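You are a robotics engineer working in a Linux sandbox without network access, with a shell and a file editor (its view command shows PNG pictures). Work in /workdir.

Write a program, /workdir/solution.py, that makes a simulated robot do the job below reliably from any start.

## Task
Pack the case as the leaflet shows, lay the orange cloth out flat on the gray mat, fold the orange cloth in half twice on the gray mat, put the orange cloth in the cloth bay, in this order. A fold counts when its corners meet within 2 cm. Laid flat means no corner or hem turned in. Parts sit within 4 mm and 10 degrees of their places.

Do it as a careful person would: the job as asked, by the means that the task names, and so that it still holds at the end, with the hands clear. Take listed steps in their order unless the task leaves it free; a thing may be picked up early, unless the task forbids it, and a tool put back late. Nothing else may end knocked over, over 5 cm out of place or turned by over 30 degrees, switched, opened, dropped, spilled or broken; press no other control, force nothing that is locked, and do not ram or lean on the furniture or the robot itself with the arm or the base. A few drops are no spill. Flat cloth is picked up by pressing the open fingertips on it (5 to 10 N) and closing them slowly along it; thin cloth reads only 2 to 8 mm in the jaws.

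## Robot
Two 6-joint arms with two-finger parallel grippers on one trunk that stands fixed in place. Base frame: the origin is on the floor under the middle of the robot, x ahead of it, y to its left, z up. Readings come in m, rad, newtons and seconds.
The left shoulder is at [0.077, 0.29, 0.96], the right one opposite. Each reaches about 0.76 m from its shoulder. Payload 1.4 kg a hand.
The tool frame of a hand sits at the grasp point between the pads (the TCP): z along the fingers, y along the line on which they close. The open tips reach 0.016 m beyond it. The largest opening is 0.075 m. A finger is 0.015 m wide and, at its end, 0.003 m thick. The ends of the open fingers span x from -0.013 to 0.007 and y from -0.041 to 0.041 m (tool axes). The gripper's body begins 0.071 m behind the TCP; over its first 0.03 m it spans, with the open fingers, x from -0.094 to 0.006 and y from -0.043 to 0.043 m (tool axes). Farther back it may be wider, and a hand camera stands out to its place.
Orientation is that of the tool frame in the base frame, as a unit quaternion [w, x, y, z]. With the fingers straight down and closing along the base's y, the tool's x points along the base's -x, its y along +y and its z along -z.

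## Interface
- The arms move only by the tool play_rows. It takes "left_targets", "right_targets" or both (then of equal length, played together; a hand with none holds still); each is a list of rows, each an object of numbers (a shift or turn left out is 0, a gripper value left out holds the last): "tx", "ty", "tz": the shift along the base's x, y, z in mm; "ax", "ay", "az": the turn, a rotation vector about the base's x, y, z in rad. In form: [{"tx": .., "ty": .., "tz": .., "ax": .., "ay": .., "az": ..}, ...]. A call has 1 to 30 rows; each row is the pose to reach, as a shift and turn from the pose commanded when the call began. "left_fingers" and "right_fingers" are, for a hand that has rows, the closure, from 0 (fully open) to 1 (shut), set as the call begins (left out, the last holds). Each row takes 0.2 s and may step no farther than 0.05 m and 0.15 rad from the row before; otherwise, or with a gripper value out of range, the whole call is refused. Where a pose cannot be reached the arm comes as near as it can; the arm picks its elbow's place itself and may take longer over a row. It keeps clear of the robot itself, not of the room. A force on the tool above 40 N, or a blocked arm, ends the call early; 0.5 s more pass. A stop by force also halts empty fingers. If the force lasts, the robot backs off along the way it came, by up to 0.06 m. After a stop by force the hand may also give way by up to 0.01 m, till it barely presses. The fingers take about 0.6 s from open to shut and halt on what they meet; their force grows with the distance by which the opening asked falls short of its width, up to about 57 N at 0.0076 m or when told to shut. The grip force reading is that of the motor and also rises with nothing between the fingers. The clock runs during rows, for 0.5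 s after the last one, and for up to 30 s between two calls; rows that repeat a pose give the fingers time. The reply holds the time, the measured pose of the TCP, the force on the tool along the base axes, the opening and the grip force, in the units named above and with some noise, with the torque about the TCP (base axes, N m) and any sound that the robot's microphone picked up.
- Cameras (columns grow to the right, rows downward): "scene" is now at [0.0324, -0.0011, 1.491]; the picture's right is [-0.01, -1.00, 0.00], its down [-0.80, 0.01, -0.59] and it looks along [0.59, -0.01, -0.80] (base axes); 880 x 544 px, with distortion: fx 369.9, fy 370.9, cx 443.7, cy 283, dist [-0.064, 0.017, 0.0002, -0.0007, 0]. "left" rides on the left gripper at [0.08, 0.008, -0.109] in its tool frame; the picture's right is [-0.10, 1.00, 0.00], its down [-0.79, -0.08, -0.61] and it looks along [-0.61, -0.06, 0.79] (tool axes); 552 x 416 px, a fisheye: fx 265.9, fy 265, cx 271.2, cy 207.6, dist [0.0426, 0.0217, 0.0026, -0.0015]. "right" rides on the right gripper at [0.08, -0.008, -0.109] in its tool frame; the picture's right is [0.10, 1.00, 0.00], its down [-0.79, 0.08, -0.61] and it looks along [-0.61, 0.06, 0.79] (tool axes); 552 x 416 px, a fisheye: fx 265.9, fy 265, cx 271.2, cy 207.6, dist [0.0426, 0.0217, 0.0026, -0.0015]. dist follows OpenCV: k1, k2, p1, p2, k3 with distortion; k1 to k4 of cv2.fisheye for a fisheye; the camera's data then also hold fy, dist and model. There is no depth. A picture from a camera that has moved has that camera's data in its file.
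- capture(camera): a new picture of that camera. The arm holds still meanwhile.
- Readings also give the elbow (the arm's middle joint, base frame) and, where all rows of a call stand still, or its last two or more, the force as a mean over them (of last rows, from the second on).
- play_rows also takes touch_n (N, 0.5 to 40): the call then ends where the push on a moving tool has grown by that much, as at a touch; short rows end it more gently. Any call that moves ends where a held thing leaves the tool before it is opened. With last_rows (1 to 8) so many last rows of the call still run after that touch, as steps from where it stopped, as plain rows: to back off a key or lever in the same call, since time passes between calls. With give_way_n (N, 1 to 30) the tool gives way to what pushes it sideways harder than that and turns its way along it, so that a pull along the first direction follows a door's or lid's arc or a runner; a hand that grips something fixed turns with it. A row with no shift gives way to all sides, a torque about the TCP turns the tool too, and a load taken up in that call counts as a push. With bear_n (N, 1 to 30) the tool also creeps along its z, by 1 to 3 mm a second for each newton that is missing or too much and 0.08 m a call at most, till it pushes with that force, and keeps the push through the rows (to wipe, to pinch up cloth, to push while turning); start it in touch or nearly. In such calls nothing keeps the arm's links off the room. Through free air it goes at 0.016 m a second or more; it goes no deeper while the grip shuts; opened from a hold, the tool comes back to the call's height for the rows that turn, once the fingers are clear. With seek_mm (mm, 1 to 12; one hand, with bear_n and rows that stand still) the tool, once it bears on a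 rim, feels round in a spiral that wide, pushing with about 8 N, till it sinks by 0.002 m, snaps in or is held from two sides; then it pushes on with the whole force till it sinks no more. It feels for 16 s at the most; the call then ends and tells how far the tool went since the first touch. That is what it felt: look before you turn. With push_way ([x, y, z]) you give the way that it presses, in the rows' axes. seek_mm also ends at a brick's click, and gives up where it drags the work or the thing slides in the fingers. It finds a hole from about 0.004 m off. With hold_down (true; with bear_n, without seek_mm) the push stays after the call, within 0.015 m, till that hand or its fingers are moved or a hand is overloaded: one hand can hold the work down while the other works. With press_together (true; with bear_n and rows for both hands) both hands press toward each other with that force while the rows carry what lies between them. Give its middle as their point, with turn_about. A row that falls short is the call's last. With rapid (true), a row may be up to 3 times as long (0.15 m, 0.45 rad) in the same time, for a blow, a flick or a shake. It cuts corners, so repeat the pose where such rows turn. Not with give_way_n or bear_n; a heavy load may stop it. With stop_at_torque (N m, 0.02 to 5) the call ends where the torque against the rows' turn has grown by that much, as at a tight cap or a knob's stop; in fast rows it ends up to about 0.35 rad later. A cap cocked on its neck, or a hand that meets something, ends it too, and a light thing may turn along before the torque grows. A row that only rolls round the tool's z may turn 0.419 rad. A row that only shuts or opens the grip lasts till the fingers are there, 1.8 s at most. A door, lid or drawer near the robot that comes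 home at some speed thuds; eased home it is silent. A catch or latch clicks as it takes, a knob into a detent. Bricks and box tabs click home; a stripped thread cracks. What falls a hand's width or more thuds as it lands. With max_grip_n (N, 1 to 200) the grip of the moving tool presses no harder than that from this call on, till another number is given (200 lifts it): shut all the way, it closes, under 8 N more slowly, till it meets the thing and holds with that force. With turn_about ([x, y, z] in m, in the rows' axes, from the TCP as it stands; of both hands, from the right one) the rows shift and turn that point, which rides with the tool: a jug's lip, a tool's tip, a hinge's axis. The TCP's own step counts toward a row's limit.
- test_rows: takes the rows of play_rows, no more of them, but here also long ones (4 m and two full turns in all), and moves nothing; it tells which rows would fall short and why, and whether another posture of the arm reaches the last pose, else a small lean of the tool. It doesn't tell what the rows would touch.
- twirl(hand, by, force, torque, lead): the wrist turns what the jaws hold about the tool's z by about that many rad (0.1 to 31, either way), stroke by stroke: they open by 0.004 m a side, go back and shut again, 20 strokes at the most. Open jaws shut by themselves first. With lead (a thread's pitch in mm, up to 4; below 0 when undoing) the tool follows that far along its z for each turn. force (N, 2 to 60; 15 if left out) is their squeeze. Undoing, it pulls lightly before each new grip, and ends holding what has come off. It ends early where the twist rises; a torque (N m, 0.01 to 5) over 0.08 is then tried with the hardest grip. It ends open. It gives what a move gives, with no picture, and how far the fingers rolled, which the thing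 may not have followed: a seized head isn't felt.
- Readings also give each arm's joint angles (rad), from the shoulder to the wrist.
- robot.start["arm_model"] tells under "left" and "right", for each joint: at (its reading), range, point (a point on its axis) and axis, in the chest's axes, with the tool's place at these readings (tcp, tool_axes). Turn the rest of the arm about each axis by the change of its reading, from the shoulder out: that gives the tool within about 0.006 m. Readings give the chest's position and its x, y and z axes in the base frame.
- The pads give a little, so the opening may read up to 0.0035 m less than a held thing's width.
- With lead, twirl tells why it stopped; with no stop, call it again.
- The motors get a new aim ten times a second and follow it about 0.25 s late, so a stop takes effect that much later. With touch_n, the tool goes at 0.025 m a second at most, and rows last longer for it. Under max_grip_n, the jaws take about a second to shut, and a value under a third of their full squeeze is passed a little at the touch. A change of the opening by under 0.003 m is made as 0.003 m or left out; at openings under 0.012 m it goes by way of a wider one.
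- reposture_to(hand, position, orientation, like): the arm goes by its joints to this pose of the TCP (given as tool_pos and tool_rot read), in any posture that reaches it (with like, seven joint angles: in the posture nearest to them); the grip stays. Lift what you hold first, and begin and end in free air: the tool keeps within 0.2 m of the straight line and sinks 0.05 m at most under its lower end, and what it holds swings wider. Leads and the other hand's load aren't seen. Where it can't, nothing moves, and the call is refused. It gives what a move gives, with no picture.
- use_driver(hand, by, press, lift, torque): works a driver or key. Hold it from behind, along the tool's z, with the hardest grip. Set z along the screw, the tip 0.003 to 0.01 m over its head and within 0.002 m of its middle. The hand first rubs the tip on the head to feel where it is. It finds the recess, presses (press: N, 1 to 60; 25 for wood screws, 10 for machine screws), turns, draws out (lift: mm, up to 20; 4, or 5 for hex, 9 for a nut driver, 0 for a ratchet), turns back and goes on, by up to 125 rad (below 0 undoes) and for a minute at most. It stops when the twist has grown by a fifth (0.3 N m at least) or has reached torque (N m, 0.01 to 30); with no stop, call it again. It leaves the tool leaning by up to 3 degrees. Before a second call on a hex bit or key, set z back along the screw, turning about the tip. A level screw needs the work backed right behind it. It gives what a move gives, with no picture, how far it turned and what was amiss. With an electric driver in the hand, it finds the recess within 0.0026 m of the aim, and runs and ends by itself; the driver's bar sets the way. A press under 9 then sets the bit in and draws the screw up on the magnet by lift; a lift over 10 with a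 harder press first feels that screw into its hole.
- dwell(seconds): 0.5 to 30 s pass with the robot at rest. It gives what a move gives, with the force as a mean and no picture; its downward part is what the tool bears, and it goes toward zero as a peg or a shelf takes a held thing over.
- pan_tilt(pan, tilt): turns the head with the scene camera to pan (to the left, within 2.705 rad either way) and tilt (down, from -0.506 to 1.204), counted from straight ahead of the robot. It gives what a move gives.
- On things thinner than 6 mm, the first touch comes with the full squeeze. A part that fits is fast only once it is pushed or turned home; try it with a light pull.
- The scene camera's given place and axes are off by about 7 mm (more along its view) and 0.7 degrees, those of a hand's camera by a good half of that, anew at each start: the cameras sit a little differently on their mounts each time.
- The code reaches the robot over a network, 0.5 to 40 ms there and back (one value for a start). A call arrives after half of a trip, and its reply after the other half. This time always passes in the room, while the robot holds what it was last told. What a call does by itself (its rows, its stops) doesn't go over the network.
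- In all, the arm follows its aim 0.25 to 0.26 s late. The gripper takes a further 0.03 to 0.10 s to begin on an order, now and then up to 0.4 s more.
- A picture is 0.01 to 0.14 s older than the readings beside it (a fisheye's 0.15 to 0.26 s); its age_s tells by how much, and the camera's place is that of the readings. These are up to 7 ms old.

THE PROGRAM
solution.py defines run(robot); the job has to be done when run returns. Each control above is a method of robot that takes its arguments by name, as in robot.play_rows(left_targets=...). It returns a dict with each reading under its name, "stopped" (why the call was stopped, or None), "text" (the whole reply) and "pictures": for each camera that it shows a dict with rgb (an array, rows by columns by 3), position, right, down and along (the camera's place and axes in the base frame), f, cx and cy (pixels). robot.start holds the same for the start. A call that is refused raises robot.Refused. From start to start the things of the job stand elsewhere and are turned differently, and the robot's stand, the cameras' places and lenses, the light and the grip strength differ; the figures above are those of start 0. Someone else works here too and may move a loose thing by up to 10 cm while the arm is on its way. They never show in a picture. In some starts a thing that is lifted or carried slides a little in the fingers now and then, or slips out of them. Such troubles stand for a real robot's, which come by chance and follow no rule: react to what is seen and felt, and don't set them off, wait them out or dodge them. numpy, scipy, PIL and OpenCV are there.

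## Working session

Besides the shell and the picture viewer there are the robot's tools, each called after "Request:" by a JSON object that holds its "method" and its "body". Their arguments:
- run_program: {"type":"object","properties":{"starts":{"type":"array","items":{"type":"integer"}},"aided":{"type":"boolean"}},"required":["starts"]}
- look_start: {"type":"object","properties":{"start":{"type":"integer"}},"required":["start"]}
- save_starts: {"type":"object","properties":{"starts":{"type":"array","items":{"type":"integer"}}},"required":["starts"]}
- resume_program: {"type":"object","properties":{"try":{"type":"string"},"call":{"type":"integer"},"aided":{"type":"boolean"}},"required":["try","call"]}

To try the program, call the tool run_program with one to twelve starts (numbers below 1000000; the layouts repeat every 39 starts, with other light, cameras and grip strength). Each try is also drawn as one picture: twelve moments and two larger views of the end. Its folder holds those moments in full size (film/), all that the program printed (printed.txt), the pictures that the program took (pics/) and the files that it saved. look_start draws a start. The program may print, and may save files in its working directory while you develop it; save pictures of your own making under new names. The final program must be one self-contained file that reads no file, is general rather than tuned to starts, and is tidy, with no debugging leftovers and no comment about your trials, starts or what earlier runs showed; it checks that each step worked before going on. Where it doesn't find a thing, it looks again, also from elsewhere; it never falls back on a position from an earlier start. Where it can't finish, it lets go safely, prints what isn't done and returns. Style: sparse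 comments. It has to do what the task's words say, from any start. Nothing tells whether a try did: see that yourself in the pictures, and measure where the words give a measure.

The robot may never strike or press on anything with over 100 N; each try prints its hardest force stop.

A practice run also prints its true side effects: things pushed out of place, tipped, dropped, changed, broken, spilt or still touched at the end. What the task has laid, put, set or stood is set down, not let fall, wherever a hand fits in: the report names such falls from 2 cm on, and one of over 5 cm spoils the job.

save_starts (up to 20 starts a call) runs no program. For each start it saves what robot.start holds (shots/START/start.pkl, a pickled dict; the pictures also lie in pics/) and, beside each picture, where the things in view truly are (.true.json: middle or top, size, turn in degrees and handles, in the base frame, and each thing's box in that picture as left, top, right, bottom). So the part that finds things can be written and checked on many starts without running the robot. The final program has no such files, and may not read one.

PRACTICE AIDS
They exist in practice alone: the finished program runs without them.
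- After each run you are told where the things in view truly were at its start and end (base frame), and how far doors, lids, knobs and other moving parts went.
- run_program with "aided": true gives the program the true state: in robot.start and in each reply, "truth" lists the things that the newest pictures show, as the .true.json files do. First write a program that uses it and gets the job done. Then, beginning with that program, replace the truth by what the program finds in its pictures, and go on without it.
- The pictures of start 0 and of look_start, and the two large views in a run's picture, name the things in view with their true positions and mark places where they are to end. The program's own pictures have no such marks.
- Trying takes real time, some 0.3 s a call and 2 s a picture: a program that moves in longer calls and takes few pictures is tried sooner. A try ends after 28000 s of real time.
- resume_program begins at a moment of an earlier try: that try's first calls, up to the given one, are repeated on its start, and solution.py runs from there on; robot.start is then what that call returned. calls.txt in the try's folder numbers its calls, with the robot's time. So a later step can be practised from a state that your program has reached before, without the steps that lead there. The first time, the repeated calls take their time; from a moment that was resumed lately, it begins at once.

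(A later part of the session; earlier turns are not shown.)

```bash
cd /workdir && cat src/j_cloth.py src/k_spread.py
```

```text
SIDE, FROM_HEM, FROM_SIDE = 0.265, 0.023, 0.012
EMPTY, FRICTION, PINCH_N, SWING_Z = 0.0006, 0.9, 7.0, 0.89
# The most that a ridge of one layer reads in the jaws, squeezed hard and lightly.
SINGLE = (0.00185, 0.00215)


def curve(start, end, height, shape):
    """Points from the start to the end, by rows of the share of the way and the share of the height."""
    runs, heights = np.array(shape, float).T
    return start + np.outer(runs, end - start) + np.outer(heights * height, UP)


RISING = ((0, 0), (0, 0.12), (0.1, 0.4), (0.3, 0.7), (0.6, 0.95), (1, 1))
TRAILING = ((0, 1), (0, 0.91), (0.17, 0.82), (0.35, 0.71), (0.57, 0.53), (0.8, 0.32), (1.07, 0.11), (1.06, 0.08), (1, 0))
OVERTURNING = (*TRAILING[:6], (0.88, 0.24), (0.8, 0.15), (0.66, 0.06), (0.6, 0))
TURNING = ((0, 0), (0.08, 0.25), (0.24, 0.62), (0.42, 0.94), (0.58, 1), (0.74, 0.72), (0.9, 0.3), (1, 0))


class Grip:
    """Where to pinch a corner so that the ridge in the fingers runs along its hem to the next corner, or the last."""

    def __init__(self, corner, onward):
        self.along = unit(corner.inward + (1 if onward else -1) * np.cross(corner.inward, UP))
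        self.into = unit(corner.inward - (1 if onward else -1) * np.cross(corner.inward, UP))
        self.point = corner.point + FROM_HEM * self.into + FROM_SIDE * self.along


class Hands:
    """Both hands' ways with the cloth."""

    def __init__(self, rig, bodies):
        guard = np.mgrid[0.176:0.177, -0.44:0.441:0.011, TABLE_Z:0.9:0.012].reshape(3, -1).T
        self.rig, self.site, self.room = rig, rig.site, Room(rig.site, [guard, *bodies])
        self.arms = (rig.left, rig.right)
        self.mat = rig.site.poses["mat"][:3, 3] + TABLE_Z * UP
        self.outline, self.wary = None, True

    def rise(self, arm):
        """Lifts a hand straight till it is high enough to swing, and if need be toward the middle of its reach."""
        for height, aside in ((0.03, 0.0), (0.03, 0.5), (0.05, 0.4), (0.05, 0.4), (0.03, 1.0), (0.05, 0.4), (0.05, 0.0)):
            if arm.at[2] > SWING_Z:
                return
            with contextlib.suppress(Unfinished):
                easy = (arm.base + (0.3, -0.15 * arm.side, 0) - arm.at) * (1, 1, 0)
                self.rig.move(arm, [shifted(arm.T, height * (UP + aside * unit(easy)))], rest=1)
        if arm.at[2] < SWING_Z - 0.03:
            raise Unfinished("the %s hand can't be lifted" % arm.name)

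    def passing(self, goals):
        """In which order both hands had best swing to these poses, and how far apart the arms stay then."""
        paths = {arm: [arm.aimed, *self.rig.swing(arm, goals[arm])] for arm in self.arms}
        apart = arms_apart(*(balls_of(arm, np.array([arm.true_at(q) for q in path])) for arm, path in paths.items()))
        rows = np.minimum(np.arange(1, max(apart.shape))[:, None], np.array(apart.shape) - 1)
        left, right = self.arms
        options = [([(left, right)], apart[tuple(rows.T)].min()),
                   ([(left,), (right,)], min(apart[1:, 0].min(), apart[-1].min())),
                   ([(right,), (left,)], min(apart[0, 1:].min(), apart[:, -1].min()))]
        log('   passing', np.array([o[1] for o in options]))  # DEV
        return max(options, key=lambda option: min(option[1], 0.02))

    def swing(self, goals, opening):
        """Swings the hands to poses; hands that would meet on the way first draw apart."""
        for _ in range(3):
            order, room = self.passing(goals) if len(goals) == 2 else ([goals], np.inf)
            between = (self.rig.left.at - self.rig.right.at) * (1, 1, 0)
            if room > 0.008 or norm(between) > 0.25:
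                break
            for arm in self.arms:
                with contextlib.suppress(Unfinished):
                    self.rig.move(arm, [shifted(arm.T, 0.03 * arm.side * unit(between) + 0.01 * UP)], rest=1)
        return next(filter(None, (self.rig.go({arm: goals[arm] for arm in arms}, opening) for arms in order)), None)

    def stand_by(self, arms):
        """Sends the hands to the sides of the mat, where their cameras look at it."""
        for arm in arms:
            self.rise(arm)
        grid = combined((-0.9, -0.6, -0.3, 0, 0.3, 0.6, 0.9), LEANS, ROLLS)
        cost = np.sum(((grid - (0, 0.6, 0)) / (0.6, 0.2, 0.7)) ** 2, 1)
        posts = [Stances(arm, vec(min(self.mat[0], 0.38), self.mat[1] + 0.28 * arm.side, 1.0),
                         grid - (arm.side * np.pi / 2, 0, 0), cost) for arm in arms]
        if goals := {post.arm: post.T[0] for post in posts if norm(post.arm.at - post.T[0, :3, 3]) > 0.03}:
            self.swing(goals, OPEN)

    def survey(self):
        """The cloth's outline; unless it lies on the mat, with the arms out of the way and from more than one side."""
        self.rig.face(self.mat - (0, 0.06, 0))
        self.outline = Outline(self.rig.scene(), self.site)
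        for aside in (-0.3, 0.15):
            if not self.outline.on_mat(0.05):
                self.rig.park(self.arms)
                self.rig.face(self.mat + (0, aside, 0))
                self.outline = max(self.outline, Outline(self.rig.scene(), self.site), key=lambda outline: outline.area)
        self.truth = true_cloth(self.rig)  # DEV
        log('area %.3f' % (self.outline.area / SIDE ** 2), ' '.join('%s(%d,%d a%d f%.1f)' % ('x' if self.truth is None or self.truth[0] is None or (d := np.linalg.norm((self.truth[0] - c.point)[:, :2], axis=1)).min() > 0.01 else d.argmin(), *(c.point - self.mat)[:2] * 1000, np.degrees(c.angle), c.flaw) for c in self.outline.corners), (sides_of(q) * 1000).astype(int) if (q := self.outline.quad()) else '')  # DEV
        return self.outline

    def look_from_the_sides(self):
        self.stand_by(self.arms)
        self.outline.compare([Outline(self.rig.look(arm), self.site) for arm in self.arms])
        log('parallax', [int(c.parallax * 1000) for c in self.outline.corners])  # DEV

    @staticmethod
    def check(stopped):
        if stopped:
            raise Setback(stopped)

    def bear(self, handling, k, steps, opening=None, push=0.0):
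        """Presses down near one of the points, by steps of a shift for each hand and a force."""
        self.rig.play({arm: [pressing(arm, handling.pose(arm, k, shifts.get(arm, 0) - 0.002 * UP), push - newtons * UP)
                             for shifts, newtons in steps] for arm in handling.arms}, opening, free=False)

    def glide(self, routes, newtons, pinning=()):
        """Slides the pressing fingers through their poses, pushing ahead by what friction holds them back."""
        counts, paths = np.max([self.rig.counts(poses, 0.009) for poses in routes.values()], 0), {}
        for arm, poses in routes.items():
            rows = [(nudged(T, share * gap(T, on)), unit(gap(T, on)[:3]))
                    for T, on, count in zip(poses, poses[1:], counts) for share in np.arange(1, count + 1) / count]
            force = PINCH_N + 1 if arm in pinning else newtons
            paths[arm] = [pressing(arm, shifted(T, -0.002 * UP), force * (FRICTION * way - UP))
                          for T, way in rows + [rows[-1], rows[-1], (poses[-1], 0.0)]]
        self.rig.play(paths, free=False)
        for a, poses in routes.items(): log('  slid', a.name, (gap(poses[0], a.T)[:3] * 1000).round(), (gap(poses[0], poses[-1])[:3] * 1000).round(), a.force)  # DEV

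    def slide(self, handling, k, shifts, newtons=3.0):
        routes = {arm: [handling.pose(arm, k), handling.pose(arm, k, shift)] for arm, shift in shifts.items()}
        self.glide(routes, newtons, handling.helpers)
        handling.shift(shifts)

    def come_down(self, handling):
        """Goes down to the first points, unless the cloth no longer lies there as it was seen."""
        rig, arms = self.rig, handling.arms
        self.check(not handling.feasible and "the cloth is out of reach")
        log('press', [(a.name, ((handling.routes[a][0] - self.mat) * 1000).astype(int)[:2].tolist(), handling.angles[a][0].round(2).tolist(), handling.angles[a][-1].round(2).tolist()) for a in arms], 'cost', handling.cost)  # DEV
        if idle := [arm for arm in self.arms if arm not in arms and arm.at[0] > 0.15]:
            rig.park(idle)
        openings = {arm: handling.opening * (arm not in handling.helpers) for arm in arms}
        self.check(self.swing(handling.above(self.room, 0, 0.17, 0.06), openings))
        self.check(rig.play(rig.lines({arm: [T] for arm, T in handling.above(self.room, 0, 0.09).items()}, 0.03, 1)))
        change = max(self.outline.mismatch(rig.look(arm), handling.routes[arm][0], 0.05) for arm in arms)
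        log('  change', change)  # DEV
        self.wary = not self.wary or change < 0.3
        self.check(not self.wary and "the cloth was moved")
        self.check(rig.play(rig.lines({arm: [handling.pose(arm, 0, height * UP) for height in (0.03, 0.012, 0.005)]
                                       for arm in arms}, 0.03, 1)))

    def press(self, handling, newtons):
        self.come_down(handling)
        self.bear(handling, 0, [({}, newtons * share) for share in (0, 0.5, 1, 1)])
        for a in handling.arms: log('  pressed', a.name, 'miss', (gap(handling.pose(a, 0), a.T) * 1000).round(1)[:3], 'F', a.force)  # DEV
        peek(self, 'pressed', handling.arms)  # DEV

    def pinch(self, handling):
        """Takes up a ridge of the top layer."""
        self.press(handling, PINCH_N)
        self.bear(handling, 0, [({}, PINCH_N)], 0.0)
        self.test_grip(handling, {})

    def plough(self, handling, thickness, push, pinned=None, thickest=OPEN):
        """Takes up all layers at a side: the outer finger, skimming the mat, closes on the inner one at the first point.

        If a point is to be pinned, the other hand bears on it meanwhile, so that the layers don't shift."""
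        arm, wide, inward = handling.arms[0], handling.opening, handling.into
        self.check(not handling.feasible and "the cloth is out of reach")
        openings = np.r_[np.linspace(wide, 0.0125, round((wide - 0.0125) / 0.009) + 1), 0]
        stance = handling.angles[arm][0]
        rolls = lowering(stance[0], -inward) * thickness / np.maximum(openings - 0.0015, 0.012)
        stance[2] = rolls[0]
        if pinned is not None:
            handling.assist(self.room, next(other for other in self.arms if other is not arm), pinned)
        handling.shift({arm: -wide / 2 * inward})
        self.press(handling, PINCH_N)
        own = handling.only(arm)
        for opening, stance[2] in zip(openings[1:], rolls[1:]):
            self.bear(own, 0, [({arm: (wide - opening) / 2 * inward}, PINCH_N)], opening, push * inward)
            peek(self, 'closing', handling.arms)  # DEV
        handling.shift({arm: wide / 2 * inward})
        for helper in handling.helpers:
            peek(self, 'held', handling.arms)  # DEV
            self.withdraw(handling.only(helper))
        handling.arms = [arm]
        self.test_grip(handling, {arm: -inward}, SINGLE, thickest)

    def test_grip(self, handling, outward, thinnest=(EMPTY, EMPTY), thickest=OPEN):
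        self.rig.play(self.rig.lines(handling.poses([0], 0.001 * UP), rest=1), free=False)
        for a in handling.arms: log('  shut', a.name, a.width, a.squeeze)  # DEV
        peek(self, 'shut', handling.arms)  # DEV
        if not all(thinnest[bool(arm.squeeze < 35)] < arm.width < thickest for arm in handling.arms):
            self.open_out(handling, 0, outward)
            self.withdraw(handling, 0)
            raise Setback("the cloth was not pinched")

    def carry(self, handling, first=1, last=None, step=0.025, free=True):
        """Follows the routes; after a stop, from the next point on."""
        last = handling.count - 1 if last is None else last
        self.check(not handling.feasible and "the way is out of reach")
        for _ in range(3):
            stopped = self.rig.play(self.rig.lines(handling.poses(range(first, last + 1)), step, 1), free=free)
            for a in handling.arms: log('  carried', a.name, a.width, a.squeeze, 'miss', (gap(handling.pose(a, last), a.T) * 1000).round(1)[:3], 'F', a.force)  # DEV
            if not stopped:
                return
            nearest = np.argmin(sum(np.linalg.norm(handling.routes[arm] - arm.at, axis=1) for arm in handling.arms))
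            first = int(np.clip(nearest + 1, first, last))
        raise Setback(stopped)

    def land(self, handling, k, newtons):
        """Presses down on what lies under one of the points."""
        for arm in handling.arms:
            point, roll = handling.routes[arm][k], handling.angles[arm][k, 2]
            handling.shift({arm: (self.site.floor(point) + arm.width / 2 * abs(np.sin(roll)) - point[2]) * UP})
        self.bear(handling, k, [({}, 0), ({}, newtons)])

    def open_out(self, handling, k, outward, newtons=3.0):
        """Bears down and opens so that the outer fingers alone move, which draws the ridges flat."""
        self.land(handling, k, newtons)
        shifts = {arm: way * handling.opening / 2 for arm, way in outward.items()}
        for share in (0.5, 1):
            step = {arm: shift * share for arm, shift in shifts.items()}
            self.bear(handling, k, [(step, newtons)], handling.opening * share)
        handling.shift(shifts)
        peek(self, 'opened', handling.arms)  # DEV

    def sweep(self, handling):
        """Lets go of a hem that was turned over, stands the fingers up around its flap and strokes that out."""
        (arm,), rig = handling.arms, self.rig
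        ahead, rolled = unit(handling.slides[arm] * (1, 1, 0)), handling.pose(arm, -1)
        aside = rolled[:3, 1] * np.sign(rolled[2, 1]) * (abs(rolled[2, 1]) > 0.2)
        for opening in (0.012, 0.024):
            rig.play(rig.lines({arm: [shifted(rolled, opening / 2 * aside)]}), opening, free=False)
        peek(self, 'let go', handling.arms)  # DEV
        handling.angles[arm][-1, 2] = 0.0
        rig.play(rig.lines({arm: [handling.pose(arm, -1, 0.004 * ahead * norm(aside) + 0.001 * UP)]}, rest=1), free=False)
        peek(self, 'upright', handling.arms)  # DEV
        handling.shift(handling.slides)
        self.carry(handling, handling.count - 1, step=0.01)
        peek(self, 'swept', handling.arms)  # DEV

    def withdraw(self, handling, k=-1):
        rig, arms = self.rig, handling.arms
        near, far = handling.above(self.room, k, 0.09), handling.above(self.room, k, 0.17, 0.06)
        rig.play(rig.lines({arm: [handling.pose(arm, k, 0.03 * UP), near[arm], far[arm]] for arm in arms}))
        self.stand_by(arms)

    def clear(self):
        """From wherever they stand, the hands set down what they hold and go back."""
        rig = self.rig
        if holding := [arm for arm in self.arms if EMPTY < arm.width < 0.009]:
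            with contextlib.suppress(Unfinished):
                rig.play(rig.lines({arm: [shifted(arm.T, min(self.site.floor(arm.at) + 0.035 - arm.at[2], 0) * UP)]
                                    for arm in holding}))
            rig.hold(holding, JAWS)
        self.stand_by(self.arms)
< truncated lines 254-281 >
...le, till its hem points to another place."""
        shares = np.linspace(0, 1, 4)
        turns = shares * wrap(heading_of(partner - goal) - heading_of(grip.along))
        route = np.linspace(grip.point + 0.005 * (grip.along - grip.into), goal, 4)
        return min((Handling(self.room, {arm: route}, {arm: heading_of(route[1] - arm.base) - turns[-1] / 2 + np.pi / 2},
                             {arm: turns}, opening=0.014, slack=0.6, rolls=(0,)) for arm in self.hands.arms),
                   key=lambda handling: handling.cost)

    def drag(self, handling):
        self.hands.press(handling, 4.0)
        self.hands.glide(handling.poses(range(handling.count)), 4.0)
        self.begin(drawn=handling.drawn)
        self.hands.withdraw(handling)

    def lifting(self, left, right, over):
        """Both hands take a corner each and lift the cloth, to lay it with the same face up or turned over."""
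        grips = dict(zip(self.hands.arms, (left, right)))
        ahead = vec(np.sign(np.cross(left.along, left.into)[2]), 0, 0)
        span = min(norm(left.point - right.point), SPAN - 0.012)
        start, end = self.courses[-ahead[0] if over else ahead[0]]
        way = curve(start, end, SIDE - 0.002, OVERTURNING if over else TRAILING)
        routes, turns = {}, {}
        for arm, grip in grips.items():
            beside = vec(0, arm.side * span / 2, 0)
            routes[arm] = [*curve(grip.point, 0.7 * start + 0.3 * end + beside, SIDE * 1.04, RISING),
                           0.4 * start + 0.6 * end + beside + 0.12 * UP,
                           way[-1] + beside + (0, 0.01 * arm.side, 0) - 0.015 * ahead]
            turns[arm] = vec(0, 0, 0.25, 0.6, 0.9, 1, 1, 1) * wrap(-arm.side * np.pi / 2 - heading_of(grip.along))
        closings = {arm: heading_of(grip.into) for arm, grip in grips.items()}
        handling = Handling(self.room, routes, closings, turns, slack=0.3)
        handling.ahead, handling.way, handling.over = ahead, way, over
        return handling

    def stretch(self, handling):
        """Moves the hands apart till the hem hangs straight, or the cloth holds them back; returns their span."""
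        rig, (left, right) = self.rig, handling.arms
        span = norm(handling.routes[left][5] - handling.routes[right][5])
        for wider in np.linspace(span, SPAN, 2 + int((SPAN - span) / 0.014))[1:]:
            poses = {arm: handling.pose(arm, 5, (0, arm.side * (wider - span) / 2, 0)) for arm in handling.arms}
            stopped = rig.play(rig.lines({arm: [T] for arm, T in poses.items()}, rest=1), free=False)
            behind = sum(arm.side * (apply(poses[arm], NIB) - apply(arm.T, NIB))[1] for arm in handling.arms)
            if stopped or behind > 0.009 or min(left.width, right.width) < EMPTY:
                log('   stretch', wider, 'behind', behind, left.width, right.width)  # DEV
                return wider - behind
        return SPAN

    def lay(self, lift):
        hands, arms = self.hands, lift.arms
        hands.pinch(lift)
        hands.carry(lift, 1, 5, 0.03)
        span = max(self.stretch(lift), 0.21)
        peek(hands, 'hanging')  # DEV
        routes, rest = {}, {}
        for arm in arms:
            beside = vec(0, arm.side * (span / 2 - 0.001), 0.002)
            routes[arm] = [lift.routes[arm][5] * (1, 0, 1) + (0, lift.way[0, 1] + beside[1], 0), *(lift.way + beside)]
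            rest[arm] = np.full(len(routes[arm]), lift.angles[arm][0, 0] + lift.turns[arm][5] - lift.angles[arm][5, 0])
        down = Handling(self.room, routes, turns=rest, held={arm: lift.angles[arm][5] for arm in arms},
                        slides={arm: -0.022 * lift.ahead for arm in arms})
        log('down', down.cost, [down.angles[a][[1, -1]].round(2).tolist() for a in down.arms] if np.isfinite(down.cost) else '')  # DEV
        hands.carry(down, 1, 1, free=span > SPAN - 0.005)
        hands.carry(down, 2, step=0.04, free=False)
        peek(hands, 'landed')  # DEV
        hands.open_out(down, -1, {arm: -lift.ahead for arm in arms})
        hands.slide(down, -1, {arm: -0.003 * lift.ahead + (0, 0.004 * arm.side, 0) for arm in arms})
        held = [route[-1] + 0.06 * lift.ahead * lift.over for route in down.routes.values()]
        self.begin(held, 4.0 if lift.over else 1.0)
        hands.withdraw(down)

    def fetching(self, arm, point, into):
        """One hand lifts the cloth at a point and trails it across the mat."""
        middle, ahead = vec(min(self.hands.mat[0], 0.38), self.hands.mat[1], TABLE_Z + 0.002), vec(0, arm.side, 0)
        start, end = middle - 0.09 * ahead, middle + 0.15 * ahead
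        route = [*curve(vec(*point[:2], self.hands.site.floor(point)), start, 0.28, RISING),
                 *curve(start, end, 0.28, TRAILING)[3:]]
        turns = np.clip(np.arange(len(route)) / 4 - 0.25, 0, 1) * wrap(heading_of(-ahead) - heading_of(into))
        return Handling(self.room, {arm: route}, {arm: heading_of(into)}, {arm: turns}, slides={arm: 0.015 * ahead})

    def fetch(self, outline, corners):
        """Shakes the cloth up or brings it back to the mat: by the first of these corners in reach, or by its middle."""
        holds = [(grip.point, grip.into) for corner in corners for grip in (Grip(corner, True), Grip(corner, False))]
        for point, into in holds + [(point, towards(turn)) for point in outline.thickest() for turn in (0, np.pi / 2)]:
            fetch = min((self.fetching(arm, point, into) for arm in self.hands.arms), key=lambda handling: handling.cost)
            if fetch.feasible:
                log('DO fetch', fetch.cost)  # DEV
                self.hands.pinch(fetch)
                self.hands.carry(fetch, step=0.03)
                self.hands.open_out(fetch, -1, {arm: unit(slide) for arm, slide in fetch.slides.items()})
                self.begin(drawn=((0, 1), fetch.routes[fetch.arms[0]][-1]))
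                self.hands.withdraw(fetch)
                return
        raise Setback("the cloth is not seen or out of reach")

    def stroking(self, outline, crease, way):
        """One hand strokes outward over a crease while the other, if there is room for it, pins the cloth behind."""
        start, heading = crease - way - 0.014 * unit(way), heading_of(way)
        pins = [start - reach * towards(heading + turn) for reach in (0.15, 0.11) for turn in (0, -0.5, 0.5, -0.9, 0.9)]

        def plan(arm, pinned):
            closings = {helper: heading_of(pin - helper.base) + np.pi / 2 for helper, pin in pinned.items()}
            stroke = Handling(self.room, {arm: [start]} | {helper: [pin] for helper, pin in pinned.items()},
                              {arm: heading} | closings, slides={arm: crease + way - start}, opening=0.0, slack=1.2)
            stroke.helpers = list(pinned)
            return stroke

        alone = {arm: stroke for arm in self.hands.arms if (stroke := plan(arm, {})).cost < 6}
        both = (plan(arm, {helper: pin}) for pin in filter(outline.covers, pins)
                for arm, helper in itertools.permutations(self.hands.arms)
                if arm in alone and (pin - start)[1] * arm.side < 0.02)
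        return next((stroke for stroke in itertools.islice(both, 6) if stroke.cost < 6),
                    min(alone.values(), key=lambda stroke: stroke.cost, default=None))

    def brush(self, outline):
        """Turns out a corner or hem that may be turned in on top; tells whether there was one."""
        for crease, way in outline.tucks() if self.tucks else ():
            if all(norm(crease - point) > 0.08 for point in self.brushed):
                self.brushed.append(crease)
                stroke = self.stroking(outline, crease, way)
                log('BRUSH', (crease - self.hands.mat)[:2], way, stroke.cost if stroke else 'inf', stroke and len(stroke.helpers))  # DEV
                if stroke:
                    self.hands.press(stroke, 2.5)
                    self.hands.slide(stroke, 0, {arm: stroke.slides.get(arm, 0.0) for arm in stroke.arms}, 2.5)
                    peek(self.hands, 'stroked', stroke.arms)  # DEV
                    self.hands.withdraw(stroke)
                    return True
        return False

    def misses(self, quad):
        """The way from each corner to its place in the nearest square that lies on the mat and in easy reach."""
        points = np.array([corner.point for corner in quad])
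        own = points - points.mean(0)
        turn = np.arctan2(np.cross(SQUARE, own)[:, 2].sum(), dot(SQUARE, own).sum())
        return np.clip(points.mean(0), *self.bounds) + SQUARE @ rot_z(np.clip(turn, -0.05, 0.05)).T - points

    def smoothing(self, pulls):
        """Both hands press on a corner each and slide it by a shift."""
        options = []
        for arms in (self.hands.arms, self.hands.arms[::-1]):
            chosen = {arm: pulls[arms.index(arm)] for arm in self.hands.arms}
            points = {arm: corner.point + 0.018 * corner.inward for arm, (corner, _) in chosen.items()}
            options.append(Handling(self.room, {arm: [point] for arm, point in points.items()},
                                    {arm: heading_of(point - arm.base) + np.pi / 2 for arm, point in points.items()},
                                    slides={arm: shift for arm, (_, shift) in chosen.items()}, opening=0.012, slack=1.5))
        log('   smoothing', [round(h.cost, 1) for h in options])  # DEV
        return min(options, key=lambda handling: handling.cost)

    def smooth(self, outline, needed):
        """Draws the side that gains the most by it taut and toward its place; tells whether any was worth it."""
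        quad = outline.open_quad()
        if not quad or any(corner.flaw > 3 for corner in quad) or any(ear.blunt > 0.012 for ear in outline.ears()):
            return False
        misses, options = self.misses(quad), []
        if len(self.pulls) > 5 or (len(self.pulls) > 1 and norm(misses) > 0.8 * self.pulls[-2]):
            return False
        for k in range(4):
            along = unit(quad[k].point - quad[k - 1].point)
            outward, shifts = np.cross(along, UP), misses[[k - 1, k]]
            gain = (shifts[1] - shifts[0]) @ along + 0.5 * np.maximum(shifts @ outward - 0.004, 0).sum()
            shifts = shifts - np.outer(np.minimum(shifts @ outward, 0), outward) + np.outer((-0.0015, 0.0015), along)
            options.append((gain, list(zip((quad[k - 1], quad[k]), shifts))))
        log('gains', [int(g * 1000) for g, _ in options], (misses[:, :2] * 1000).astype(int).tolist())  # DEV
        worth = 0.003 if needed else 0.009 + 0.0015 * len(self.pulls)
        for gain, pulls in sorted(options, key=lambda option: -option[0]):
            if gain > worth and (handling := self.smoothing(pulls)).feasible:
                self.pulls.append(norm(misses))
                self.hands.press(handling, 3.0)
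                self.hands.slide(handling, 0, handling.slides)
                self.hands.withdraw(handling)
                return True
        return False

    def touch_up(self, outline, needed):
        """Brushes or smooths the cloth where it lies; tells whether there was anything to do."""
        return ((needed and not self.pulls and self.brush(outline)) or self.smooth(outline, needed)
                or (needed and self.brush(outline)))

    def pairs(self, outline):
        """Pairs of corners that may be the ends of one hem, the likeliest first, each with its doubt."""
        shunned = [(point, self.doubt) for point in self.shunned] + [(ear.tip, 3.0) for ear in outline.ears()]
        if (quad := outline.quad()) and outline.area > 0.7 * SIDE ** 2:
            short = sides_of(quad) < SIDE - SLACK
            shunned += [(quad[k].point, 3.0) for k in range(4) if short[k] and short[k - 1] and short.sum() == 2]
        hems = {}
        for k in range(4) if (quad := outline.open_quad()) else ():
            sides, pair = np.roll(sides_of(quad), -k), (quad[k], quad[k - 3])
            hems[pair] = np.clip((sides[1::2].min() - sides[::2].min()) / 0.01, -2, 2) + outline.strays(*pair) / 0.008 - 1
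        ranked = [(pair[0].doubt + pair[1].doubt + abs(outline.along(*pair) - 0.25) / 0.035 + hems.get(pair, 0)
                   + sum(doubt for point, doubt in shunned for corner in pair if norm(corner.point - point) < 0.05)
                   - 4 * any(norm(pair[k].point - self.drawn[1]) < 0.05 for k in self.drawn[0]), *pair)
                  for pair in itertools.permutations(outline.corners, 2)
                  if 0.07 < norm(pair[0].point - pair[1].point) < 1.45 * SIDE]
        return sorted(ranked, key=lambda pair: pair[0])

    def rearrange(self, outline):
        """Lifts and lays the cloth by its likeliest hem, or first draws that hem within reach of both hands.

        What stays turned in after that lies underneath with a set crease; turning the cloth over brings it up."""
        self.hands.look_from_the_sides()
        tucked = bool(outline.tucks())
        self.tucks += tucked
        over = tucked and self.tucks % 2 == 0
        self.areas = [*self.areas[-2:], outline.area / SIDE ** 2]
        stalled = len(self.areas) == 3 and np.ptp(self.areas) < 0.07 and (not tucked or self.tucks > 6)
        best, pairs = (np.inf, None), [] if stalled else self.pairs(outline)[:4]
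        log('pairs', [(round(float(d), 1), outline.corners.index(a), outline.corners.index(b)) for d, a, b in pairs])  # DEV
        for doubt, first, second in pairs:
            if doubt >= best[0]:
                break
            grips = Grip(first, True), Grip(second, False)
            lift = min(self.lifting(*grips, over), self.lifting(*grips[::-1], over), key=lambda handling: handling.cost)
            log('  lift', lift.cost)  # DEV
            options = [(doubt + 0.1 * lift.cost, self.lay, lift)]
            if lift.cost > 4 and outline.area < 0.6 * SIDE ** 2:
                k = int(np.argmin([grip.point[1] for grip in grips]))
                left = grips[1 - k].point
                aside = max(min(left[1] - 0.22, 0.02), self.hands.mat[1] - 0.16)
                goal = vec(np.clip(left[0] + 0.06, 0.3, 0.43), aside, TABLE_Z)
                if norm(goal - grips[k].point) > 0.05:
                    drag = self.dragging(grips[k], goal, left)
                    drag.drawn = (k,), goal
                    options.append((doubt + (1.2 if self.drawn[0] else 0.4) + 0.02 * drag.cost, self.drag, drag))
            best = min(best, *options, key=lambda option: option[0])
        if best[1] is None:
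            self.areas = []
            self.fetch(outline, sorted(outline.corners, key=lambda corner: corner.doubt + self.chance.uniform(0, 1)))
        else:
            log('DO', best[1].__name__, best[0], 'OVER' * over)  # DEV
            best[1](best[2])


def is_flat(outline):
    quad = outline.quad()
    return bool(quad and outline.area > 0.93 * SIDE ** 2 and sides_of(quad).min() > SIDE - SLACK
                and all(corner.flaw < SOUND for corner in quad) and outline.on_mat(0.006))
```

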